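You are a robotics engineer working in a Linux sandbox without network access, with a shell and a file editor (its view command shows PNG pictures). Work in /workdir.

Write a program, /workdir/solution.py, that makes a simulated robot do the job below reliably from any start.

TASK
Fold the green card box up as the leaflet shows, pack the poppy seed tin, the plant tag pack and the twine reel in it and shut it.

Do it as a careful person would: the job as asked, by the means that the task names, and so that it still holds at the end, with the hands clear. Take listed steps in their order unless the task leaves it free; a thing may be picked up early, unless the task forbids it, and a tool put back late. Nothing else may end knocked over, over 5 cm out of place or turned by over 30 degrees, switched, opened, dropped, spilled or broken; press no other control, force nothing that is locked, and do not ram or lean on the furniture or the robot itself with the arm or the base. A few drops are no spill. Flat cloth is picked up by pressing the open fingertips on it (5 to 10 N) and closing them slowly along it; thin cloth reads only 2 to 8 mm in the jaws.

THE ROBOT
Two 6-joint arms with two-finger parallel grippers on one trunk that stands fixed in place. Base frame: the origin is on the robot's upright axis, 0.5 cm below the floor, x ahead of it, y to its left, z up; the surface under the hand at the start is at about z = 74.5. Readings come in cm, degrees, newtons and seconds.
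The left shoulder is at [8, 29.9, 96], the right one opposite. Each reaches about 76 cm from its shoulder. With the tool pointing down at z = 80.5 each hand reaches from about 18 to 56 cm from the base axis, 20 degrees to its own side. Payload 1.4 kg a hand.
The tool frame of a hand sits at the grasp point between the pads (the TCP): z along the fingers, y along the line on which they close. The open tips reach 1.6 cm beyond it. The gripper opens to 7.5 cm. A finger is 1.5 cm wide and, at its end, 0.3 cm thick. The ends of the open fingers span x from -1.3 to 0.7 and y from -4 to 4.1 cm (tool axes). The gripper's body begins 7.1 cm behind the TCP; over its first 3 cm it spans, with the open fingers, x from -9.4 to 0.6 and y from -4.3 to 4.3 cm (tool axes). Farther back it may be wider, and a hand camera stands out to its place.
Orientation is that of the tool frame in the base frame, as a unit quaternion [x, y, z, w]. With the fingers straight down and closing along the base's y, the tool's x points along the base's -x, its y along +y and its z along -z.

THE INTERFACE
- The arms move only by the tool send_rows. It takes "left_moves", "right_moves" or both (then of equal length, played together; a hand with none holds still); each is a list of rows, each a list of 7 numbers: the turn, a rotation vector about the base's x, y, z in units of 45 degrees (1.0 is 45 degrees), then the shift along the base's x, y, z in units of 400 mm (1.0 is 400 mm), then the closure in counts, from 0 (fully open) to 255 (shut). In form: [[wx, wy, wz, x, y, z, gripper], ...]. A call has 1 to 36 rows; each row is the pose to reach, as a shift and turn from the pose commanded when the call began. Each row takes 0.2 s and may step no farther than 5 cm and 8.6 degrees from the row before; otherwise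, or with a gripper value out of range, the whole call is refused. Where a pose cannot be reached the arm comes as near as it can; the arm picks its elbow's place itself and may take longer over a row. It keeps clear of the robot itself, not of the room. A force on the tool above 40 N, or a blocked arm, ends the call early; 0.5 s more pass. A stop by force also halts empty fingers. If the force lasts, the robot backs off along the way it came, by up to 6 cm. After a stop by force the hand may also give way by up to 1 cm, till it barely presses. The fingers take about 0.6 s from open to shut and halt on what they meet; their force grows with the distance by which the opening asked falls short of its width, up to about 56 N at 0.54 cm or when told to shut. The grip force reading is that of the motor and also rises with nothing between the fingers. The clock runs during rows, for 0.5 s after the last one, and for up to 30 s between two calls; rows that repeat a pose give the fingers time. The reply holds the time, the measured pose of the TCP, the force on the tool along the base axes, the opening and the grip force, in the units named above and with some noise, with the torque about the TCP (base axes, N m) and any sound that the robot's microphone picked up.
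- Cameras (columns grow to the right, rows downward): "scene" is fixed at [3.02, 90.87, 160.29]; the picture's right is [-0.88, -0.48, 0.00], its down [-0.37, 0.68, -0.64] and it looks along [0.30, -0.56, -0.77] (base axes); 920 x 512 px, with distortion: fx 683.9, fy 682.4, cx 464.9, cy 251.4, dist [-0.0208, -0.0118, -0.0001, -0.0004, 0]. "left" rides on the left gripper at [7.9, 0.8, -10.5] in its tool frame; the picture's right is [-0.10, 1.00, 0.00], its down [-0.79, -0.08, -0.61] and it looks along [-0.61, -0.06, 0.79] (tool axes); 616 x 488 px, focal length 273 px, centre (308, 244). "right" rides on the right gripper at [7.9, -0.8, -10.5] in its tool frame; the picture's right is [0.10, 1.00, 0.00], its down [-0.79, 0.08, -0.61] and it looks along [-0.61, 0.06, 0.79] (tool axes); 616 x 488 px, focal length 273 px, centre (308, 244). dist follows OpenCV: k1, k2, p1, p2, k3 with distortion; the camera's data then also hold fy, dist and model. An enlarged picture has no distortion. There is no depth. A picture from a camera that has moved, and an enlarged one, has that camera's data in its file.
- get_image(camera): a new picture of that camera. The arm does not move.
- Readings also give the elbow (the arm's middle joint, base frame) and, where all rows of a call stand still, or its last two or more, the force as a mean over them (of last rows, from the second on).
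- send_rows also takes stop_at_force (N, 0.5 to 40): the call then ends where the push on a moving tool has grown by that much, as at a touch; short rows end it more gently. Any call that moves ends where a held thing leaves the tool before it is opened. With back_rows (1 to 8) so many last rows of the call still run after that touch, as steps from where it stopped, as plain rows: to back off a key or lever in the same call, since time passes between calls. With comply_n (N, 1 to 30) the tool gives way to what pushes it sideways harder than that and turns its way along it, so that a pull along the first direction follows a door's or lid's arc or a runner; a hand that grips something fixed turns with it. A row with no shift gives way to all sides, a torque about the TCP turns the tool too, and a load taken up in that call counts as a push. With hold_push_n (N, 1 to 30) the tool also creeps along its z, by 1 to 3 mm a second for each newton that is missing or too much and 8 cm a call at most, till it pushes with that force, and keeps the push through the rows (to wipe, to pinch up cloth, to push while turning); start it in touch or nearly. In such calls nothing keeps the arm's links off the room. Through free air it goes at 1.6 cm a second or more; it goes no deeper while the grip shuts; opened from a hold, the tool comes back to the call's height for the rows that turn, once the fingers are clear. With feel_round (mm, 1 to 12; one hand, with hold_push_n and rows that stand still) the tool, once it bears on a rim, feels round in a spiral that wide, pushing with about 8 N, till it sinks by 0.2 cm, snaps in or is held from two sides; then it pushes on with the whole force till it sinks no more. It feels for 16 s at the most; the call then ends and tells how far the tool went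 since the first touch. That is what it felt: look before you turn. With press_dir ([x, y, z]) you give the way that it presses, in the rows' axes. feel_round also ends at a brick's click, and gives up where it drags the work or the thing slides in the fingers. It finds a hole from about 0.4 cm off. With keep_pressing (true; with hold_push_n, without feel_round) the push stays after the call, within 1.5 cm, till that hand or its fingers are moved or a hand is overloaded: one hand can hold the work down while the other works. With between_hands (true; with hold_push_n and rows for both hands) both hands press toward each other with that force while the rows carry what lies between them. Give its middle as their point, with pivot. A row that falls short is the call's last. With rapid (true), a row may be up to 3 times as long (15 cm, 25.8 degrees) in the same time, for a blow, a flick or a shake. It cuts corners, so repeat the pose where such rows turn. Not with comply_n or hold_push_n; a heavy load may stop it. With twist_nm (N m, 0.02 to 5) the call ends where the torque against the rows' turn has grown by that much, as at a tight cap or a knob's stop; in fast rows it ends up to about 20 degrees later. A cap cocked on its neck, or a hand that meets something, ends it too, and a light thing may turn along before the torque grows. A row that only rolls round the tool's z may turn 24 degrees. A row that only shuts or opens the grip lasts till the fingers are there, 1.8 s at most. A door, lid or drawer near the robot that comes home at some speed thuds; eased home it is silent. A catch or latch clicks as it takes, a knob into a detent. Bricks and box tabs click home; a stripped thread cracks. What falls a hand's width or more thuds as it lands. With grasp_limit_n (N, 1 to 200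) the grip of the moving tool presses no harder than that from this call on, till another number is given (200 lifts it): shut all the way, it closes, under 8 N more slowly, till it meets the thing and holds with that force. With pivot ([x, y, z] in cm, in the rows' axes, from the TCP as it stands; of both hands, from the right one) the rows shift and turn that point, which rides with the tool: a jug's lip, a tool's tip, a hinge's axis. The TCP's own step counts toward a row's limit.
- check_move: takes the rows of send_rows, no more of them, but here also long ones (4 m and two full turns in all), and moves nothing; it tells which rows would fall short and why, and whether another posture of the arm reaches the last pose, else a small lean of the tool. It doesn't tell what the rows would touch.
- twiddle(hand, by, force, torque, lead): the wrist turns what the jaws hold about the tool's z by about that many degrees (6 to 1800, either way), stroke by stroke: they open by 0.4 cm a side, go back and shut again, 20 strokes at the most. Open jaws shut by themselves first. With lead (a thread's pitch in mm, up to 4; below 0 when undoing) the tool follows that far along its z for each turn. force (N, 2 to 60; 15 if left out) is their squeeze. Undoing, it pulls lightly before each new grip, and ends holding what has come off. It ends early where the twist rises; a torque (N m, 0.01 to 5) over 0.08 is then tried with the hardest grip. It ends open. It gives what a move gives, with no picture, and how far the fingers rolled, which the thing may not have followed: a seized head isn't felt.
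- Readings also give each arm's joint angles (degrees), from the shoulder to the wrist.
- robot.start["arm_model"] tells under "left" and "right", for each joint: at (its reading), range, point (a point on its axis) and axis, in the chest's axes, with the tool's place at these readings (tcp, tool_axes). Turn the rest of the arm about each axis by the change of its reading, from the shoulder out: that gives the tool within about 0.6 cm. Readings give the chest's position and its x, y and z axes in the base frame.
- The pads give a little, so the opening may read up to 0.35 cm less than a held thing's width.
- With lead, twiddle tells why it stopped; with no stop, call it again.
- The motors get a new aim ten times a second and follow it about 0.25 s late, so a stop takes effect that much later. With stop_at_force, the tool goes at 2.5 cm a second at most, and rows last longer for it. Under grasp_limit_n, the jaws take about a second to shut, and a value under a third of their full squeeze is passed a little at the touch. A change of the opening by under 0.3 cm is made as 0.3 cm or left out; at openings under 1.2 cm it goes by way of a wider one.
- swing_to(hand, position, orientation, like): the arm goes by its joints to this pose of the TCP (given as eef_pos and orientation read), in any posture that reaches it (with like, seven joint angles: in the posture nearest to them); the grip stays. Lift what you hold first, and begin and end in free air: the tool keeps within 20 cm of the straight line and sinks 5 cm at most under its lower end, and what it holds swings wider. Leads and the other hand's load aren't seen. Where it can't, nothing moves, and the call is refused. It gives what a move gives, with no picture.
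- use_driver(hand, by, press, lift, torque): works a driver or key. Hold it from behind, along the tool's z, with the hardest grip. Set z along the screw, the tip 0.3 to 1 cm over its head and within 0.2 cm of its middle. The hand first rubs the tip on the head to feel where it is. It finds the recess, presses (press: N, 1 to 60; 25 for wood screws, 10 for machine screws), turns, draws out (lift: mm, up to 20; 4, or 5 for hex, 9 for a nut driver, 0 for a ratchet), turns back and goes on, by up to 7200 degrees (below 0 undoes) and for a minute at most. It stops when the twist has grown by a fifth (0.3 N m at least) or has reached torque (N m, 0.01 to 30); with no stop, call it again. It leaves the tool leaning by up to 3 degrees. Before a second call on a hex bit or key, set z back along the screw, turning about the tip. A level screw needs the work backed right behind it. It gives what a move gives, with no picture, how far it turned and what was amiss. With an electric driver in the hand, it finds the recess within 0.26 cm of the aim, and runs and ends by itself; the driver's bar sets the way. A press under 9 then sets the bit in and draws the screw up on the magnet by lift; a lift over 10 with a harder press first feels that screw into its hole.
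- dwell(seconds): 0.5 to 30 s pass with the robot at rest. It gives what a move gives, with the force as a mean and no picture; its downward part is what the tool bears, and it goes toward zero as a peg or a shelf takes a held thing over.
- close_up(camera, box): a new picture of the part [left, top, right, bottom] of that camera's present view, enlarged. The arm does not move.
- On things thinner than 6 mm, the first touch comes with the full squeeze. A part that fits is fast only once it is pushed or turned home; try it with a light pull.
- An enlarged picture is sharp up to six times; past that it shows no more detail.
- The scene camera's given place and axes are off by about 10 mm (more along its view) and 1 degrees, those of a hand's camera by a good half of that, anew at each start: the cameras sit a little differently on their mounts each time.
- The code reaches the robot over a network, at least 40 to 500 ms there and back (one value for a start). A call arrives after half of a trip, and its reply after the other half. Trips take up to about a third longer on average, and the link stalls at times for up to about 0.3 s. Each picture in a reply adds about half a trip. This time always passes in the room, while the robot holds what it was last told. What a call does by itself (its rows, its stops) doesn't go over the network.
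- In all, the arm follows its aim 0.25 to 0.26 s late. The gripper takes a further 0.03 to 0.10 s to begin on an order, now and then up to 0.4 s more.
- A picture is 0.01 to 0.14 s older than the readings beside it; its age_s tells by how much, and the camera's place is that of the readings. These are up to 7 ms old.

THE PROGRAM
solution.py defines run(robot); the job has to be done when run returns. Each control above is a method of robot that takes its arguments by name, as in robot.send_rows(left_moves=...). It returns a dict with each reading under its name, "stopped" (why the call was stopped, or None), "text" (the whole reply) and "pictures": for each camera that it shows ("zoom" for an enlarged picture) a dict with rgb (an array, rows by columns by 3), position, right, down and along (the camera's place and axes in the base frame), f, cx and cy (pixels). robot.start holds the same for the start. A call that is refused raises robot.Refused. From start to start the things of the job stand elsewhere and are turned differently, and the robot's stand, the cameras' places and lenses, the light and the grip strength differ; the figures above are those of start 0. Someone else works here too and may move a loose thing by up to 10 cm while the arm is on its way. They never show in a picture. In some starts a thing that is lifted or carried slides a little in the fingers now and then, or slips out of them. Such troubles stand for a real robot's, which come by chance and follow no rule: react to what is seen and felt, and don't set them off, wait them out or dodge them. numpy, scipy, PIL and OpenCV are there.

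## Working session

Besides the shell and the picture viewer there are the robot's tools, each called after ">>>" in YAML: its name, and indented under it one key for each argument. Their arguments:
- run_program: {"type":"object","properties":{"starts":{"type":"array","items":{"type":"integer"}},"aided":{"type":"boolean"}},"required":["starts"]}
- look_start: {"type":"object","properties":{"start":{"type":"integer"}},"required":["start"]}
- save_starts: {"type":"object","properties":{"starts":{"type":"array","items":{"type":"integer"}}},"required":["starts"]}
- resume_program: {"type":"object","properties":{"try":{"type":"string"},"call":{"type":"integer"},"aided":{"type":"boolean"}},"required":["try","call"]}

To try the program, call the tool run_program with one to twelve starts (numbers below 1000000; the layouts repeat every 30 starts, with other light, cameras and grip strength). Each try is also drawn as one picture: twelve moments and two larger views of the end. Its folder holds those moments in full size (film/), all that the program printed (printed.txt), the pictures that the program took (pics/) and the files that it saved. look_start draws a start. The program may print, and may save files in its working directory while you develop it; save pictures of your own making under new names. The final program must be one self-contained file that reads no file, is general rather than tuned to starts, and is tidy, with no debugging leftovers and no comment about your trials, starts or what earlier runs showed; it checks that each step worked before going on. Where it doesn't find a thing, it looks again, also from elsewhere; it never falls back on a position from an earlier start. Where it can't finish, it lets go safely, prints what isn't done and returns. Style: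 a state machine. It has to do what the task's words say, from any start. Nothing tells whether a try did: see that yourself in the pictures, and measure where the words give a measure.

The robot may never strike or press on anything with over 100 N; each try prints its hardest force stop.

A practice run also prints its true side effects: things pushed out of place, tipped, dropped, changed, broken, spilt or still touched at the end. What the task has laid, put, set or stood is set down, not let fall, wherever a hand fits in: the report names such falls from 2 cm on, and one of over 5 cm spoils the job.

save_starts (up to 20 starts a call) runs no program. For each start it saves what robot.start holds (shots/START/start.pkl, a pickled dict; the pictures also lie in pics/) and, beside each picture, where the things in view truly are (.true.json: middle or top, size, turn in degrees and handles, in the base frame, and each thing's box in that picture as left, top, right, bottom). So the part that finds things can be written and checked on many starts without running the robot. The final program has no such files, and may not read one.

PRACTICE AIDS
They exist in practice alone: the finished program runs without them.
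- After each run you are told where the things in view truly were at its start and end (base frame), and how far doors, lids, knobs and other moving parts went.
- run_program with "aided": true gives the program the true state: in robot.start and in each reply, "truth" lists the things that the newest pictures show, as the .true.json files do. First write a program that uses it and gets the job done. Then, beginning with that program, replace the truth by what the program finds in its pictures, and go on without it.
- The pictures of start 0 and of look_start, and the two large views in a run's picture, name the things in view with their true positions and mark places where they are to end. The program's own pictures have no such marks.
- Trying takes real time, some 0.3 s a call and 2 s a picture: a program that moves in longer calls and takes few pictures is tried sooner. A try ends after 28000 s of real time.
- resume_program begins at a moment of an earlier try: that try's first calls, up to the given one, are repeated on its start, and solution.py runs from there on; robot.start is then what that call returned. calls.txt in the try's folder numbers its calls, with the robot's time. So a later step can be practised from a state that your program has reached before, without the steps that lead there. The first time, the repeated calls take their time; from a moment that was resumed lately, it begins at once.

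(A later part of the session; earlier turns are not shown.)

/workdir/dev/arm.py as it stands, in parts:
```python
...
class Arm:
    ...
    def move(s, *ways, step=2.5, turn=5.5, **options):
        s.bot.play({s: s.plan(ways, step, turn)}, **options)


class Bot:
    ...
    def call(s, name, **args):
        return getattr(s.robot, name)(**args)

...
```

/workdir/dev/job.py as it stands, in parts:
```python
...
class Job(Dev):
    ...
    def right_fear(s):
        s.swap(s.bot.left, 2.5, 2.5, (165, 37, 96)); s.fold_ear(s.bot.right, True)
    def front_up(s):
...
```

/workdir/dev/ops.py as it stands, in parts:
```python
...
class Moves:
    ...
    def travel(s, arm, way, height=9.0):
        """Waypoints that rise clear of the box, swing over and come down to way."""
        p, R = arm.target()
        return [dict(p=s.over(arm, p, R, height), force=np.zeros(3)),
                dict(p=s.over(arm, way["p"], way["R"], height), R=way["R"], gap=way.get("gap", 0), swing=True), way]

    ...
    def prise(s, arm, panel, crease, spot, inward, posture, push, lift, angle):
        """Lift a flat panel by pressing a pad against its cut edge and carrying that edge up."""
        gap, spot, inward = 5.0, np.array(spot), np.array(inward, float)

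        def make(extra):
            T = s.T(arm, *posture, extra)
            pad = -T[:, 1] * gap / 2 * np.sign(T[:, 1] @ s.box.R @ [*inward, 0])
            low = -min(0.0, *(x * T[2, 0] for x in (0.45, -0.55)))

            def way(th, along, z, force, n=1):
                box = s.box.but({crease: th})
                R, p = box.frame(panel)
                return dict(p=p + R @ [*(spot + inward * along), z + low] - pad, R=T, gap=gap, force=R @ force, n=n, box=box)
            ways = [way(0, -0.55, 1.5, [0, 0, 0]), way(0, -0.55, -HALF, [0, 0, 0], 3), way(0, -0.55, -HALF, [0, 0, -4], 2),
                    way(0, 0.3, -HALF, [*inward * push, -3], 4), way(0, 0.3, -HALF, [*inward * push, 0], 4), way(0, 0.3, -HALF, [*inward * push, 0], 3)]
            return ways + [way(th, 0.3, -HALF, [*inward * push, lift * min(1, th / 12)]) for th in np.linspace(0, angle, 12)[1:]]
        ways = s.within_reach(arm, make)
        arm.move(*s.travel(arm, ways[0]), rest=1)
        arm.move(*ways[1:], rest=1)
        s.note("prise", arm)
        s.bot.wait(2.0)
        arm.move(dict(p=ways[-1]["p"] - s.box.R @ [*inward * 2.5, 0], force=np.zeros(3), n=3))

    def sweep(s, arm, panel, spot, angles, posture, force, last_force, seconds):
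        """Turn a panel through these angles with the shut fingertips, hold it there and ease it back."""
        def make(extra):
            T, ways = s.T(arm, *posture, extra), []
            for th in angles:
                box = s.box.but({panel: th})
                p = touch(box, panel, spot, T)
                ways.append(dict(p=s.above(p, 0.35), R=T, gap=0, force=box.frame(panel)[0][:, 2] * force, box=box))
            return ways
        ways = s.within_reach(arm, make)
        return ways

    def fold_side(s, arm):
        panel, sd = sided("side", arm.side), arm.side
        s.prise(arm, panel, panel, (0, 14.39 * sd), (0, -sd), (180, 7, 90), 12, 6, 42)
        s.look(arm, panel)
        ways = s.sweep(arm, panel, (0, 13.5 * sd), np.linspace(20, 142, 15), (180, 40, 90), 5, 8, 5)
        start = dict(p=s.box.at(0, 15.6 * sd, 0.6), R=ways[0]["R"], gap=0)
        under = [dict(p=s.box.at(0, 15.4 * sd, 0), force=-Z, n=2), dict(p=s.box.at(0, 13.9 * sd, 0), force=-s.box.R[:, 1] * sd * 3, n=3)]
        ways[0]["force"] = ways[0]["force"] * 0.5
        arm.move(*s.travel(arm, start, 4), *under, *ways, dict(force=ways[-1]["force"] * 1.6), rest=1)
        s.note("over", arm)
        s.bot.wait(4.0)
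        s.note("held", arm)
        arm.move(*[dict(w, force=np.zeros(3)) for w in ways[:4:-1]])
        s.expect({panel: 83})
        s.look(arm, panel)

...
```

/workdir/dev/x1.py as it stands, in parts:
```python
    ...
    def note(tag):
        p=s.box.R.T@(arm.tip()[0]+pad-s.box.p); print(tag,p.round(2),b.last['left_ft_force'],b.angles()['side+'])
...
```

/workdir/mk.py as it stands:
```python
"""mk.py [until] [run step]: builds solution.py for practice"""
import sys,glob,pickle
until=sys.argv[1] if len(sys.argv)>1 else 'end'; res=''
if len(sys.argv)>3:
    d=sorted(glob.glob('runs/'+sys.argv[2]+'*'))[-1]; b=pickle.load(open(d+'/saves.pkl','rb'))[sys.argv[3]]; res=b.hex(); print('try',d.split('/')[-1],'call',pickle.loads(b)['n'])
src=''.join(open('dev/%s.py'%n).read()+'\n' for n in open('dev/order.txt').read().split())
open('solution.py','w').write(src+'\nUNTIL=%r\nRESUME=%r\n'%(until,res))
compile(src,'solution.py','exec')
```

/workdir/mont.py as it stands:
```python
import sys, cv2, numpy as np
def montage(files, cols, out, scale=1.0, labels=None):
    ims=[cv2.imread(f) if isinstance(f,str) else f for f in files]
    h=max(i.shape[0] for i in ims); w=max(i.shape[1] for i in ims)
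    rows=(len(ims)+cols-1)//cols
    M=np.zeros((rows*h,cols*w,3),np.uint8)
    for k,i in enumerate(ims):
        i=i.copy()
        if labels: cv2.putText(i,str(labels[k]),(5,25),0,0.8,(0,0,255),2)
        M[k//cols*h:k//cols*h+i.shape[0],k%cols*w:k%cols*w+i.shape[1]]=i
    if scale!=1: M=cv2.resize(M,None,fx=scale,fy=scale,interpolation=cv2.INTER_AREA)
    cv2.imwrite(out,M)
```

```bash
cd /workdir && cat dev/kin.py dev/flat.py dev/tips.py dev/cal.py dev/dry.py dev/opt.py rec.sh last.py
```

```text
SIDE = {"left": 1.0, "right": -1.0}
LOW = np.array([-148.0, -88, 2, -88, 2, -118])
HIGH = np.array([173.0, 118, 175, 88, 178, 118])
FORE = math.hypot(24.5, 6.0)
FORE_ANG = math.atan2(6.0, 24.5)
def Rx(a): c, s = math.cos(a), math.sin(a); return np.array([[1, 0, 0], [0, c, -s], [0, s, c]])
def Ry(a): c, s = math.cos(a), math.sin(a); return np.array([[c, 0, s], [0, 1, 0], [-s, 0, c]])
def Rz(a): c, s = math.cos(a), math.sin(a); return np.array([[c, -s, 0], [s, c, 0], [0, 0, 1]])
def joints_of(r, h):
    return np.delete(np.array(r[h + "_joint angles"], float), 2)
def fk(h, q, full=False):
    s = SIDE[h]; a = np.radians(np.asarray(q) - [0, 0, 90, 0, 90, 0])
    R = Rz(-s * a[0]); p0 = np.array([6.0, 30 * s, 96]); p1 = p0 + R @ [2.0, 0, 0]
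    ay = R[:, 1]
    R = R @ Ry(a[1]); p2 = p1 + R @ [0, 0, 26.4]
    R = R @ Ry(a[2]); p3 = p2 + R @ [24.5, 0, 6]
    R = R @ Ry(a[3]); p4 = p3 + R @ [7.4, 0, 0]
    a5 = s * R[:, 2]
    R = R @ Rz(s * a[4]) @ Rx(-s * a[5])
    p = p4 + R @ [16.63, 0, -4.4]
    T = R @ Ry(math.pi / 2)
    if full:
        return p, T, np.array([p0, p1, p2, p3, p4, p4]), np.array([-s * Z, ay, ay, ay, a5, -s * R[:, 0]])
    return p, T
def ik(h, p, T):
    """Joint angles for a tool pose and the least margin (degrees) to a joint's limit."""
    s = SIDE[h]
    w = p - 16.63 * T[:, 2] - 4.4 * T[:, 0] - [6.0, 30 * s, 96]
    yaw = math.atan2(w[1], w[0])
    R = Rz(-yaw) @ T @ Ry(-math.pi / 2)
    pitch = math.atan2(-R[2, 0], R[0, 0])
    if pitch < -math.pi / 2: pitch += 2 * math.pi
    side = math.asin(max(-1, min(1, R[1, 0])))
    M = Rz(-side) @ Ry(-pitch) @ R
    roll = math.atan2(M[2, 1], M[1, 1])
    r = math.hypot(w[0], w[1]) - 2 - 7.4 * math.cos(pitch); z = w[2] + 7.4 * math.sin(pitch)
    d = math.hypot(r, z)
    c = (d * d - 26.4 ** 2 - FORE ** 2) / (2 * 26.4 * FORE)
    if abs(c) >= 1: return None, -abs(d - 26.4 - FORE) * 3 - 10
    bend = math.acos(c)
    q2 = math.atan2(r, z) - math.atan2(FORE * math.sin(bend), 26.4 + FORE * c)
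    q3 = bend - math.pi / 2 + FORE_ANG
    q = np.degrees([-s * yaw, q2, q3, pitch - q2 - q3, s * side, -s * roll]) + [0, 0, 90, 0, 90, 0]
    return q, min(np.min(q - LOW), np.min(HIGH - q), math.degrees(bend) - 10)
def flat_samples(step=0.4):
    P = []; N = []
    for n, (_, _, _, poly) in PANELS.items():
        poly = np.array(poly)
        for a, b in zip(poly, np.roll(poly, -1, 0)):
            L = np.linalg.norm(b - a)
            if L < 0.7: continue
            t = (b - a) / L; k = max(1, int(L / step))
            for s in (np.arange(k) + .5) / k:
                P.append(a + (b - a) * s); N.append([t[1], -t[0]])
    P = np.array(P); N = np.array(N); ok = np.ones(len(P), bool)
    for n, (_, _, _, poly) in PANELS.items():
        ok &= ~inside(poly, P + 0.6 * N) & ~inside(poly, P + 0.1 * N)
    return P[ok], N[ok]
FP, FN = flat_samples()
def proj(pic, Rc, pc, P):
    d = (P - pc) @ Rc
    return d[:, :2] / np.maximum(d[:, 2:], 1e-3) * pic['f'] + [pic['cx'] - .5, pic['cy'] - .5], d
def fit_flat(pic, Rc, pc, draw=None):
    """camera pose in the box frame"""
    im = pic['rgb'].astype('f4'); g = (im[..., 1] - im[..., 0]) / (im[..., 1] + im[..., 0] + 20)
    red = im[..., 0]; H, W = red.shape; lum = im.max(2)
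    for rng in (40, 30, 20, 12, 8, 5, 3, 3, 3):
        N3 = np.c_[FN, 0 * FN[:, 0]]
        vis = ((pc[:2] - FP) * FN).sum(1) > 0
        P = np.c_[FP, np.where(vis, -HALF, HALF)]
        x, d = proj(pic, Rc, pc, P)
        T3 = np.c_[-FN[:, 1], FN[:, 0], 0 * FN[:, 0]]
        t = proj(pic, Rc, pc, P + .01 * T3)[0] - x; t /= np.linalg.norm(t, axis=1)[:, None] + 1e-9
        n = np.c_[t[:, 1], -t[:, 0]]; n *= np.sign(((proj(pic, Rc, pc, P + .01 * N3)[0] - x) * n).sum(1))[:, None]
        s = np.arange(-rng - 4, rng + 4.01, .5)
        xy = x[:, None] + n[:, None] * s[None, :, None]
        smp = lambda a: cv2.remap(a, xy[..., 0].astype('f4'), xy[..., 1].astype('f4'), cv2.INTER_LINEAR, borderMode=cv2.BORDER_REPLICATE)
        r = smp(red); gg = smp(g)
        gr = ndimage.gaussian_filter1d(r, 1.2, axis=1, order=1)
        sc = gr * (np.roll(gg, 8, 1) > .1) * (np.roll(gg, -6, 1) < .04); sc[:, :8] = 0; sc[:, -8:] = 0
        k = np.argmax(sc * (1 - .5 * np.abs(s) / (rng + 4)), 1); i = np.arange(len(k)); k = np.clip(k, 1, len(s) - 2)
        a, b, c = gr[i, k - 1], gr[i, k], gr[i, k + 1]
        e = s[k] + .5 * np.clip((a - c) / (2 * (a - 2 * b + c) - 1e-9), -1, 1)
        ok = (sc[i, k] > 4) & (d[:, 2] > 3) & (x[:, 0] > 3) & (x[:, 0] < W - 4) & (x[:, 1] > 3) & (x[:, 1] < H - 4)
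        if ok.sum() < 20: return None
        d, n, e, x = d[ok], n[ok], e[ok], x[ok]
        G = np.c_[n, -(n * d[:, :2]).sum(1) / d[:, 2]] * pic['f'] / d[:, 2:]
        J = np.c_[np.cross(G, d), -G]
        dx = np.zeros(6)
        for it in range(6):
            res = e - J @ dx; w = 1 / (1 + (res / (rng / 5 if it else rng)) ** 2) ** 2
            A = (J.T * w) @ J + np.diag([100] * 3 + [.3] * 3); dx = np.linalg.solve(A, (J.T * w) @ e)
        pc = pc + Rc @ dx[3:]; Rc = Rc @ rotv(dx[:3])
    res = e - J @ dx; good = np.abs(res) < 1
    if draw:
        o = pic['rgb'][..., ::-1].copy()
        for p, gd in zip(x, good): cv2.circle(o, tuple(np.round(p).astype(int)), 1, (0, 0, 255) if gd else (255, 0, 0), -1)
        cv2.imwrite(draw, o)
    return Rc, pc, good.sum(), np.sqrt(np.mean(res[good] ** 2)), np.linalg.inv(A) * .3 ** 2
def truth_box(truth):
    T = {t['name']: t for t in truth}
    ref = {'left side': (0, 9.66), 'right side': (0, -9.66), 'front wall': (-6.66, 0), 'back wall': (6.66, 0)}
    A = [(0, 0)]; B = [T['green card box']['centre']]
    for k, v in ref.items():
        if 'green card box ' + k in T: A.append(v); B.append(T['green card box ' + k]['pivot'])
    A = np.array(A, float); B = np.array(B); a = A - A.mean(0); b = B[:, :2] - B[:, :2].mean(0)
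    yaw = math.atan2((a[:, 0] * b[:, 1] - a[:, 1] * b[:, 0]).sum(), (a * b).sum()) if len(A) > 2 else math.radians(T['green card box']['yaw'] + 90)
    R = Rz(yaw)
    z = (B[:, 2].mean() + np.mean(T['green card box']['foot_top_z'])) / 2
    return R, np.r_[B[:, :2].mean(0) - R[:2, :2] @ A.mean(0), z]
def find_tips(pics):
    """Pixel places of the two open fingertips, from pictures of one hand camera."""
    im = np.max([cv2.GaussianBlur(p['rgb'].max(2).astype('f4'), (0, 0), .6) for p in pics], 0)
    out = []
    for x0 in (232, 380):
        w = im[180:260, x0 - 25:x0 + 25]
        w = cv2.resize(w, None, fx=8, fy=8, interpolation=cv2.INTER_CUBIC)
        lo = np.percentile(w[480:], 15); hi = np.percentile(w[:200], 50)
        lab, n = ndimage.label(w < (lo + hi) / 2)
        k = np.bincount(lab[-8:].ravel(), minlength=2)[1:].argmax() + 1
        ys, xs = np.nonzero(lab == k); top = ys.min()
        out.append([x0 - 25 + (xs[ys < top + 20].mean() + .5) / 8, 180 + (np.sort(ys)[10] + .5) / 8, hi - lo])
    return np.array(out)
def calibrate(s):
    """Joint offsets and camera mounts of both arms, and the pose of the flat blank."""
    views = {}
    for arm in (s.bot.left, s.bot.right):
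        views[arm] = []
        for (u, v, z), posture in (((4, 8, 9), (180, 40, 90)), ((-3, 2, 8), (130, 15, 150)), ((4, -2, 9), (215, 12, 215)), ((0, 12, 8), (180, 0, 90))):
            way, = s.within_reach(arm, lambda e: [dict(p=s.box.at(u, v * arm.side, z), R=s.T(arm, *posture, e), gap=7.5)])
            arm.move(*s.travel(arm, way, 8), rest=1)
            pic = s.bot.picture(arm.name)
            Rc, pc = arm.camera()
            fit = fit_flat(pic, s.box.R.T @ Rc, s.box.R.T @ (pc - s.box.p))
            if fit:
                views[arm].append((arm.q(), fit[0], fit[1], pic))
        s.stand_by(arm)
    tips = {arm: find_tips([v[3] for v in views[arm]])[:, :2] for arm in views}

    def misfit(x):
        Rb, pb, out = rot(Z, x[24]), x[25:28], []
        for arm, y in zip(views, (x[:12], x[12:24])):
            out += [y[:6] / 1.2, y[6:9] / 0.5, y[9:] / 0.6]
            for q, R, p, _ in views[arm]:
                Rc, pc = arm.camera(q, y[:6], y[6:])
                out += [np.degrees(logr(Rb @ R @ Rc.T)) / 0.3, (pb + Rb @ (p + R[:, 2] * 14) - pc - Rc[:, 2] * 14) / 0.15]
            d = (TIP_MARKS - CAM_P[arm.name] - y[9:]) @ (rotv(np.radians(y[6:9])) @ CAM_R[arm.name])
            out.append((d[:, :2] / d[:, 2:] * 272.7 + [308, 244] - tips[arm]).ravel() / 0.5)
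        return np.concatenate(out)
    fit = least_squares(misfit, np.r_[np.zeros(24), azimuth(s.box.R[:, 0]), s.box.p])
    for arm, y in zip(views, (fit.x[:12], fit.x[12:24])):
        arm.off, arm.mount = y[:6], y[6:]
    print('cal chi2', round(2 * fit.cost), len(fit.fun), 'box err', (fit.x[25:28] - s.box.p).round(2), round(fit.x[24] - azimuth(s.box.R[:, 0]), 2), fit.x[:24].round(1))
    return Box(rot(Z, fit.x[24]), fit.x[25:28])


"""dry.py x y heading [from step]: reach and clearances with a perfect robot"""
import sys,pickle,json,io,contextlib,numpy as np
from scipy.spatial import cKDTree
exec(open('solution.py').read())
DRY=True; RESUME=''; UNTIL='end'
S=pickle.load(open('shots/18/start.pkl','rb'))
gx,gy,gh=map(float,sys.argv[1:4]); GOAL=np.array([gx,gy]); ZT=74.5
def ball(c,r,n=40):
    k=np.arange(n)+.5; z=1-2*k/n; a=k*2.4; return np.array(c)+r*np.c_[np.sqrt(1-z*z)*np.cos(a),np.sqrt(1-z*z)*np.sin(a),z]
def caps(a,b,r,n=30):
    a,b=np.array(a,float),np.array(b,float); return np.vstack([ball(a+(b-a)*t,r,n) for t in np.linspace(0,1,2+int(np.linalg.norm(b-a)/2))])
BODY=np.vstack([np.array([(x,y,z) for x in np.linspace(-9.4,.6,9) for y in np.linspace(-4.3,4.3,8) for z in (-7.1,-8.6,-10.1)]),caps((-4.4,0,-12),(-4.4,0,-18),3.2)])-TIP
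CAM=np.vstack([ball((8.6,0,-11.4),2.2),caps((-1.4,0,-13),(8,0,-12),.7,8)])-TIP
def hand(a,q,gap):
    p,T=a.tip(q); _,_,P,_=fk(a.name,q,True); F=FINGER[::3]
    return dict(finger=np.vstack([(F+[0,gap/2,0])*[1,f,1] for f in (1,-1)])@T.T+p,body=BODY@T.T+p,cam=CAM@T.T+p,arm=np.vstack([caps(P[4],P[3],3.3,20),caps(P[3],P[2],3.5,20)]))
GRID={}
for n,(_,_,_,poly) in PANELS.items():
    poly=np.array(poly); g=np.array([(u,v) for u in np.arange(poly[:,0].min()+.01,poly[:,0].max(),.5) for v in np.arange(poly[:,1].min()+.01,poly[:,1].max(),.5)])
    e=np.vstack([a+(b-a)*np.linspace(0,1,2+int(np.linalg.norm(b-a)/.4))[:,None] for a,b in zip(poly,np.roll(poly,-1,0))])
    g=np.vstack([g[inside(poly,g)],e]); GRID[n]=np.c_[g,0*g[:,0]]
RES={}; JOB=[None]
def put(k,v):
    d=RES.setdefault(JOB[0].bot.tag,{}); d[k]=min(d.get(k,99),v)
def planned(bot,a,row,w):
    s=JOB[0]; o=bot.left if a is bot.right else bot.right; box=w.get('box',s.box)
    H={a:hand(a,row[0],row[1]),o:hand(o,o.aim,o.gap)}
    for k1,P1 in H[bot.left].items():
        t=cKDTree(P1)
        for k2,P2 in H[bot.right].items():
            d=t.query(P2,distance_upper_bound=4)[0].min()
            if d<3: put('L'+k1+'/R'+k2,d)
    put('ik'+a.name[0],a.margin(*a.tip(row[0])))
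    for n,g in GRID.items():
        R,p=box.frame(n); t=cKDTree(g@R.T+p)
        for h in H:
            for k,P in H[h].items():
                d=t.query(P,distance_upper_bound=3)[0].min()
                if d<(.55 if k=='finger' else 1.5) and not (k=='finger' and n=='base'): put(h.name[0]+'.'+k+'/'+n,d)
    for k,P in H[a].items():
        if k!='finger' and P[:,2].min()-ZT<4: put(a.name[0]+'.'+k+'/table',P[:,2].min()-ZT)
        d=np.maximum(P[:,0]-12,np.maximum(P[:,2]-90,84-P[:,2])).min()
        if d<3: put(a.name[0]+'.'+k+'/plate',d)
        Q=P[(P[:,1]>box.p[1]+14)&(P[:,2]<ZT+25)]
        if len(Q): put('-far',-(Q[:,0]-.5*(Q[:,2]-ZT)-box.p[0]).max())
Bot.planned=planned
import os
REC={}
if os.environ.get('REC'):
    def planned(bot,a,row,w):
        s=JOB[0]; box=w.get('box',s.box); d=REC.setdefault(bot.tag,dict(left=[],right=[],box=[],pose=None)); d['pose']=(s.box.R,s.box.p)
        if 'box' not in w: return
        d[a.name].append(np.vstack(list(hand(a,row[0],row[1]).values())))
        d['box'].append(np.vstack([g@box.frame(n)[0].T+box.frame(n)[1] for n,g in GRID.items() if n!='base' and abs(box.frame(n)[0][2,2]-1)+abs(box.frame(n)[1][2]-box.p[2])>.02]+[np.zeros((1,3))]))
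    Bot.planned=planned; Moves.hold=lambda s,*a,**k: None; Moves.let_go=lambda s,*a,**k: None
class Fake:
    def __init__(s): s.start=dict(S,truth=[]); s.st=dict(S,text=''); s.cmd={h:(np.array(S[h+'_eef_pos']),Rot.from_quat(S[h+'_orientation']).as_matrix()) for h in SIDE}; s.t=0
    def send_rows(s,**k):
        for h in SIDE:
            rows=k.get(h+'_moves')
            if not rows: continue
            assert len(rows)<=36
            p0,R0=s.cmd[h]; p,R=p0,R0
            for r in rows:
                p1=p0+40*np.array(r[3:6]); R1=rotv(np.array(r[:3])*np.pi/4)@R0
                assert np.linalg.norm(p1-p)<5 and np.degrees(np.linalg.norm(logr(R1@R.T)))<8.6
                p,R=p1,R1
            s.cmd[h]=(p,R); q,m=ik(h,p,R); s.st[h+'_joint angles']=np.insert(q,2,0); s.st[h+'_opening']=7.5*(1-r[6]/255)
            n=len(rows)
        s.t+=n*.2+.8; return dict(s.st)
    def dwell(s,seconds): s.t+=seconds; return dict(s.st)
    def get_image(s,camera): return dict(pictures={camera:S['pictures'][camera]})
    def close_up(s,camera,box): return dict(pictures={'zoom':S['pictures'][camera]})
def tb(s): JOB[0]=s; return rot(Z,gh),np.array([gx+2,gy+2,ZT+.15])
Dev.true_box=tb
f=Fake()
try:
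    with contextlib.redirect_stdout(io.StringIO()): run(f)
except Unreachable as e: print('FAIL',JOB[0].bot.tag,e)
show=False
for k,d in RES.items():
    show=show or len(sys.argv)<5 or k==sys.argv[4]
    if show: print(k,' '.join('%s %.1f'%kv for kv in d.items()))
print('time',round(f.t))

if os.environ.get('REC'):
    thin=lambda L: np.unique(np.round(np.vstack(L)*2)/2,axis=0) if L else np.zeros((1,3))
    pickle.dump({k:dict(pose=d['pose'],**{n:thin(d[n]) for n in ('left','right','box')}) for k,d in REC.items()},open('/tmp/rec_%s.pkl'%os.environ['REC'],'wb'))
"""opt.py holder tags ulo uhi vlo vhi"""
import sys,glob
src=open('dev/dry.py').read(); argv=sys.argv; sys.argv=['',37,18,0]
exec(src[:src.index('RES={}')])
name=argv[1]; tags=argv[2].split(','); ulo,uhi,vlo,vhi=map(float,argv[3:7]); other='left' if name=='right' else 'right'
class F: start=S
a=Arm(Bot(F),name); cfg=[]
for f in sorted(glob.glob('/tmp/rec_*.pkl')):
    r=pickle.load(open(f,'rb')); cfg.append((r[tags[0]]['pose'],cKDTree(np.vstack([r[t][other] for t in tags])),cKDTree(np.vstack([r[t]['box'] for t in tags]))))
def score(x):
    u,v,yaw,lean,tow=x; out=[9,9,9,99]
    for (R,p),t1,t2 in cfg:
        P=p+R@[u,v*a.side,.3]; T=R@tool(yaw*a.side,lean,tow*a.side); m=min(a.margin(P,T),a.margin(P+9*Z,T)+2)
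        if m<8: return -10+m/100,None
        H=hand(a,a.solve(P,T),0); A=np.vstack(list(H.values())); B=np.vstack([H['body'],H['cam'],H['arm']])
        out=np.minimum(out,[t1.query(A,distance_upper_bound=6)[0].min(),t2.query(A,distance_upper_bound=6)[0].min()+.8,B[:,2].min()-ZT-1.5,m])
        if H['finger'][:,2].min()<ZT-.1: return -5,None
    return min(out[:3])+.01*min(out[3],25)+.02*sum(np.minimum(out[:3],5)),out
rng=np.random.default_rng(0); lo=np.array([ulo,vlo,60,0,30]); hi=np.array([uhi,vhi,300,50,220])
C=sorted(((score(x)[0],tuple(x)) for x in rng.uniform(lo,hi,(900,5))),reverse=True)[:4]
for sc,x in C:
    x=np.array(x)
    for i in range(160):
        y=np.clip(x+rng.normal(size=5)*(hi-lo)*.1*(1-i/180)*(rng.random(5)<.5),lo,hi); s2=score(y)[0]
        if s2>sc: sc,x=s2,y
    print(x.round(1),np.round(score(x)[1],1) if sc>-4 else sc)
(REC=a python3 dev/dry.py 39 22 0 & REC=b python3 dev/dry.py 37 4 0; wait) | grep FAIL
import sys,glob
from mont import *
d=sys.argv[1] if '/' in sys.argv[1] else sorted(glob.glob('runs/'+sys.argv[1]+'*'))[-1]
f=sorted(glob.glob(d+'/pics/*.png'))
sel=eval('f['+sys.argv[2]+']') if ':' in sys.argv[2] else [f[int(i)] for i in sys.argv[2].split(',')]
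montage(sel,int(sys.argv[3]) if len(sys.argv)>3 else 3,'m.png',float(sys.argv[4]) if len(sys.argv)>4 else 1,[x.split('/')[-1][:-4] for x in sel])
```

View /workdir/start0/pics/000_scene.png

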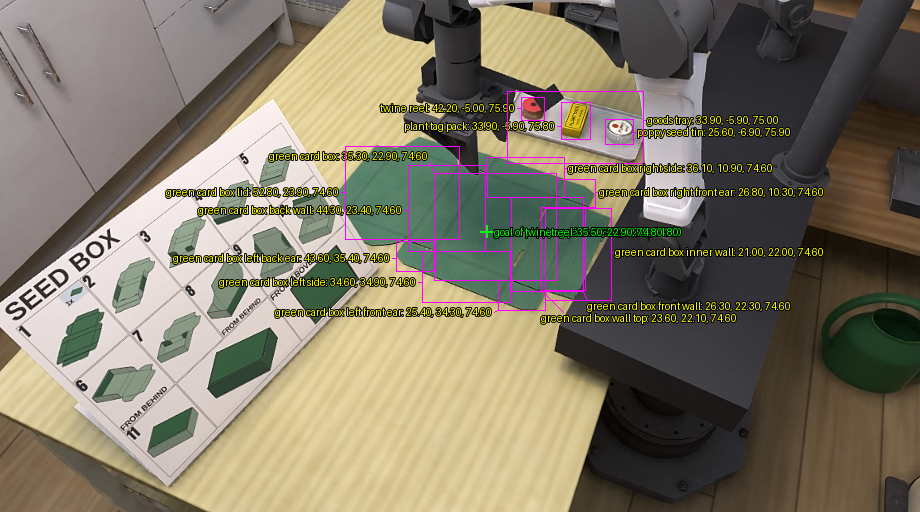

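```bash
cd /workdir && sed -i 's/s.swap(s.bot.left, 2.5, 2.5, (165, 37, 96))/s.swap(s.bot.left, 3, 3.1, (157, 17, 30))/' dev/job.py && python3 mk.py && python3 dev/dry.py 38.5 18 0
```

```text
place ikl 14.2 -far 0.6 ikr 16.2
cal ikl 23.0 -far 0.7
right_side ikl 23.0 -far -0.1 ikr 19.8 r.finger/side- 0.1
left_side ikr 31.7 ikl 23.0 -far -7.5 r.body/side- 0.9 l.finger/side+ 0.1
left_fear ikl 17.4 r.body/side- 0.9 -far -5.0 l.finger/fear+ 0.1
right_fear ikl 11.8 r.body/side- 0.9 -far -2.9 ikr 28.7 r.finger/fear- 0.1
front_up ikr 16.5 r.finger/top 0.5 r.finger/inner 0.1 r.finger/front 0.5
front_roll ikr 10.9 r.body/plate 2.8 r.finger/inner 0.1 r.finger/fear- 0.0 r.finger/front 0.2 r.finger/top 0.2
time 161
```

>>> run_program:
  starts: [17]
  aided: true

```text
start 17: the program crashed; ended at 117 s after 45 calls; force stops 0; side effects: swap box is still touched; picture: runs/019_start17/film.png
truly, at the start (base frame, cm): green card box middle [41.9, 22.7, 74.2], turned -90.0 degrees; poppy seed tin middle [33.4, -6.0, 75.4], turned -84.0 degrees; green card box inside top [42.1, 22.7, 74.3], turned -90.0 degrees; plant tag pack middle [41.6, -5.2, 75.3], turned -80.0 degrees; twine reel middle [49.8, -4.4, 75.5], turned -84.0 degrees; moisture meter middle [28.8, -59.5, 91.0], turned 96.0 degrees; seedling tray middle [56.1, -61.1, 93.2], turned 96.0 degrees; green card box inner wall middle [27.6, 22.7, 74.2], turned to 0.0 degrees (shut 90.0, open 0.0); green card box wall top middle [30.2, 22.7, 74.2], turned to -0.0 degrees (shut 90.0, open 0.0); green card box front wall middle [32.9, 22.7, 74.2], turned to -0.0 degrees (shut 90.0, open 0.0); green card box right front ear middle [32.7, 10.7, 74.2], turned to -0.0 degrees (shut 90.0, open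 0.0); green card box right side middle [42.0, 10.7, 74.2], turned to 0.0 degrees (shut 90.0, open 0.0); green card box left front ear middle [32.6, 34.7, 74.2], turned to -0.0 degrees (shut 90.0, open 0.0); green card box left side middle [41.9, 34.8, 74.2], turned to 0.0 degrees (shut 90.0, open 0.0); green card box back wall middle [50.9, 22.8, 74.2], turned to -0.0 degrees (shut 90.0, open 0.0); green card box right back ear middle [50.9, 10.8, 74.2], turned to 0.0 degrees (shut 90.0, open 0.0)
truly, at the end (base frame, cm): green card box middle [38.8, 18.4, 74.2], turned -85.0 degrees; poppy seed tin middle [33.4, -6.0, 75.4], turned -84.0 degrees; green card box inside top [38.9, 18.4, 74.3], turned -85.0 degrees; plant tag pack middle [41.6, -5.2, 75.3], turned -80.0 degrees; twine reel middle [49.8, -4.4, 75.5], turned -84.0 degrees; green card box left side middle [37.8, 30.4, 74.2], turned to 0.0 degrees (shut 90.0, open 0.0); green card box right side middle [39.7, 7.0, 75.7], turned to 40.2 degrees (shut 90.0, open 0.0); green card box back wall middle [47.8, 19.1, 74.2], turned to 0.0 degrees (shut 90.0, open 0.0); green card box left back ear middle [46.7, 31.1, 74.2], turned to 0.1 degrees (shut 90.0, open 0.0); green card box left front ear middle [28.6, 29.7, 74.2], turned to 0.0 degrees (shut 90.0, open 0.0); green card box right back ear middle [48.6, 7.7, 75.7], turned to 0.0 degrees (shut 90.0, open 0.0); green card box front wall middle [29.8, 17.7, 74.2], turned to 0.1 degrees (shut 90.0, open 0.0); green card box right front ear middle [30.4, 6.3, 75.7], turned to 0.0 degrees (shut 90.0, open 0.0); green card box wall top middle [27.1, 17.5, 74.2], turned to -0.0 degrees (shut 90.0, open 0.0); green card box lid middle [56.2, 19.8, 74.2], turned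 to -0.0 degrees (shut 90.0, open 0.0); green card box inner wall middle [24.4, 17.3, 74.2], turned to -0.0 degrees (shut 90.0, open 0.0)
truly, parts that move: green card box inner wall turns from 90 (shut) to 0 (open) degrees: 0 at the start, 0 to 0 on the way, -0 at the end; green card box wall top turns from 90 (shut) to 0 (open) degrees: -0 at the start, -0 to -0 on the way, -0 at the end; green card box front wall turns from 90 (shut) to 0 (open) degrees: -0 at the start, -0 to 0.1 on the way, 0.1 at the end; green card box right front ear turns from 90 (shut) to 0 (open) degrees: -0 at the start, -0 to -0 on the way, 0 at the end; green card box right side turns from 90 (shut) to 0 (open) degrees: 0 at the start, 0 to 42.9 on the way, 40.2 at the end; green card box left front ear turns from 90 (shut) to 0 (open) degrees: -0 at the start, -0 to -0 on the way, 0 at the end; green card box left side turns from 90 (shut) to 0 (open) degrees: 0 at the start, 0 to 0 on the way, 0 at the end; green card box back wall turns from 90 (shut) to 0 (open) degrees: -0 at the start, -0 to -0 on the way, 0 at the end
== place 0 t 0.0
4 drag l [-0.4  0.1  0.3] e [-0.4  0.1 -0. ] F [4 2 4] g 0.0  ([39.0, 19.4], -87.0, 0)
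5 look l [0.3 0.  2.4] e [0.3 0.  0.1] F [ 1  0 -1] g 0.0  ([39.0, 19.4], -87.0, 0)
7 drag l [-0.3  0.1  0.3] e [-0.3  0.1 -0. ] F [4 2 4] g 0.0  ([38.6, 18.3], -86.0, 0)
8 look l [0.1 0.2 2.3] e [ 0.1  0.2 -0. ] F [ 0  0 -1] g 0.0  ([38.6, 18.3], -86.0, 0)
== cal 8 t 19.5
cal chi2 51 80 box err [-0.16  0.43  0.03] 0.71 [-0.5 -0.3 -0.   1.   0.3 -2.7  0.2 -1.1  0.4  0.2 -0.5  0.3  0.6  0.1 -0.  -0.   0.1 -0.2  0.8 -0.7 -0.2 -0.4 -0.1 -0.4]
== right_side 26 t 50.0
29 prise r [ 0.  -9.9  2.7] e [ 0.   0.7 -0.4] F [ -3 -16   3] g 5.15 side- 28 ([38.6, 19.0], -86.0, 0)
31 look r [  0.1 -12.7   2.8] e [ 0.1  0.4 -0.3] F [ 5  4 -1] g 5.03 side- 12 ([38.6, 19.0], -86.0, 0)
32 over r [-1.  -6.4  0.4] e [-1.   0.3 -2.1] F [-4 -3  2] g 0.0 side- 43 ([38.6, 19.0], -86.0, 0)
33 held r [-1.  -6.5  0.4] e [-1.   0.3 -2.1] F [-4 -4  2] g 0.0 side- 43 ([38.6, 19.0], -86.0, 0)
34 look r [ -0.3 -11.9   2.5] e [-0.3 -0.2 -0.8] F [ 4  3 -2] g 0.0 side- 40 ([38.6, 19.0], -86.0, 0)
== left_side 34 t 80.2
40 prise l [-0.5  4.5  3.5] e [-0.5 -6.1  0.4] F [ 0  1 -1] g 4.99 side- 40 ([38.8, 18.4], -85.0, 0)
42 look l [-0.3 12.9  2.6] e [-0.3 -0.2 -0.5] F [-2  0 -1] g 4.99 side- 40 ([38.8, 18.4], -85.0, 0)
43 over l [-0.7  5.8  1.5] e [-0.7 -0.9 -1. ] F [-1  0  2] g 0.0 side- 40 ([38.8, 18.4], -85.0, 0)
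44 held l [-0.6  5.8  1.5] e [-0.6 -1.  -1. ] F [0 0 2] g 0.0 side- 40 ([38.8, 18.4], -85.0, 0)
45 look l [ 0.1 11.8  3.3] e [0.1 0.  0. ] F [-3 -2  2] g 0.0 side- 40 ([38.8, 18.4], -85.0, 0)
== left_fear 45 t 117.1
Traceback (most recent call last):
  File "solution.py", line 614, in run
    getattr(s, name)()
    ~~~~~~~~~~~~~~~~^^
  File "solution.py", line 642, in left_fear
    s.fold_ear(s.bot.left, True)
    ~~~~~~~~~~^^^^^^^^^^^^^^^^^^
  File "solution.py", line 476, in fold_ear
    ways = s.sweep(arm, panel, spot, np.linspace(-15, 140, 16), (120, 20, 150) if front else (180, 8, 90), 2, 2, 4)
  File "solution.py", line 454, in sweep
    ways = s.within_reach(arm, make)
  File "solution.py", line 391, in within_reach
    raise Unreachable(f"the {arm.name} hand cannot reach the box")
<run_path>.Unreachable: the left hand cannot reach the box
```

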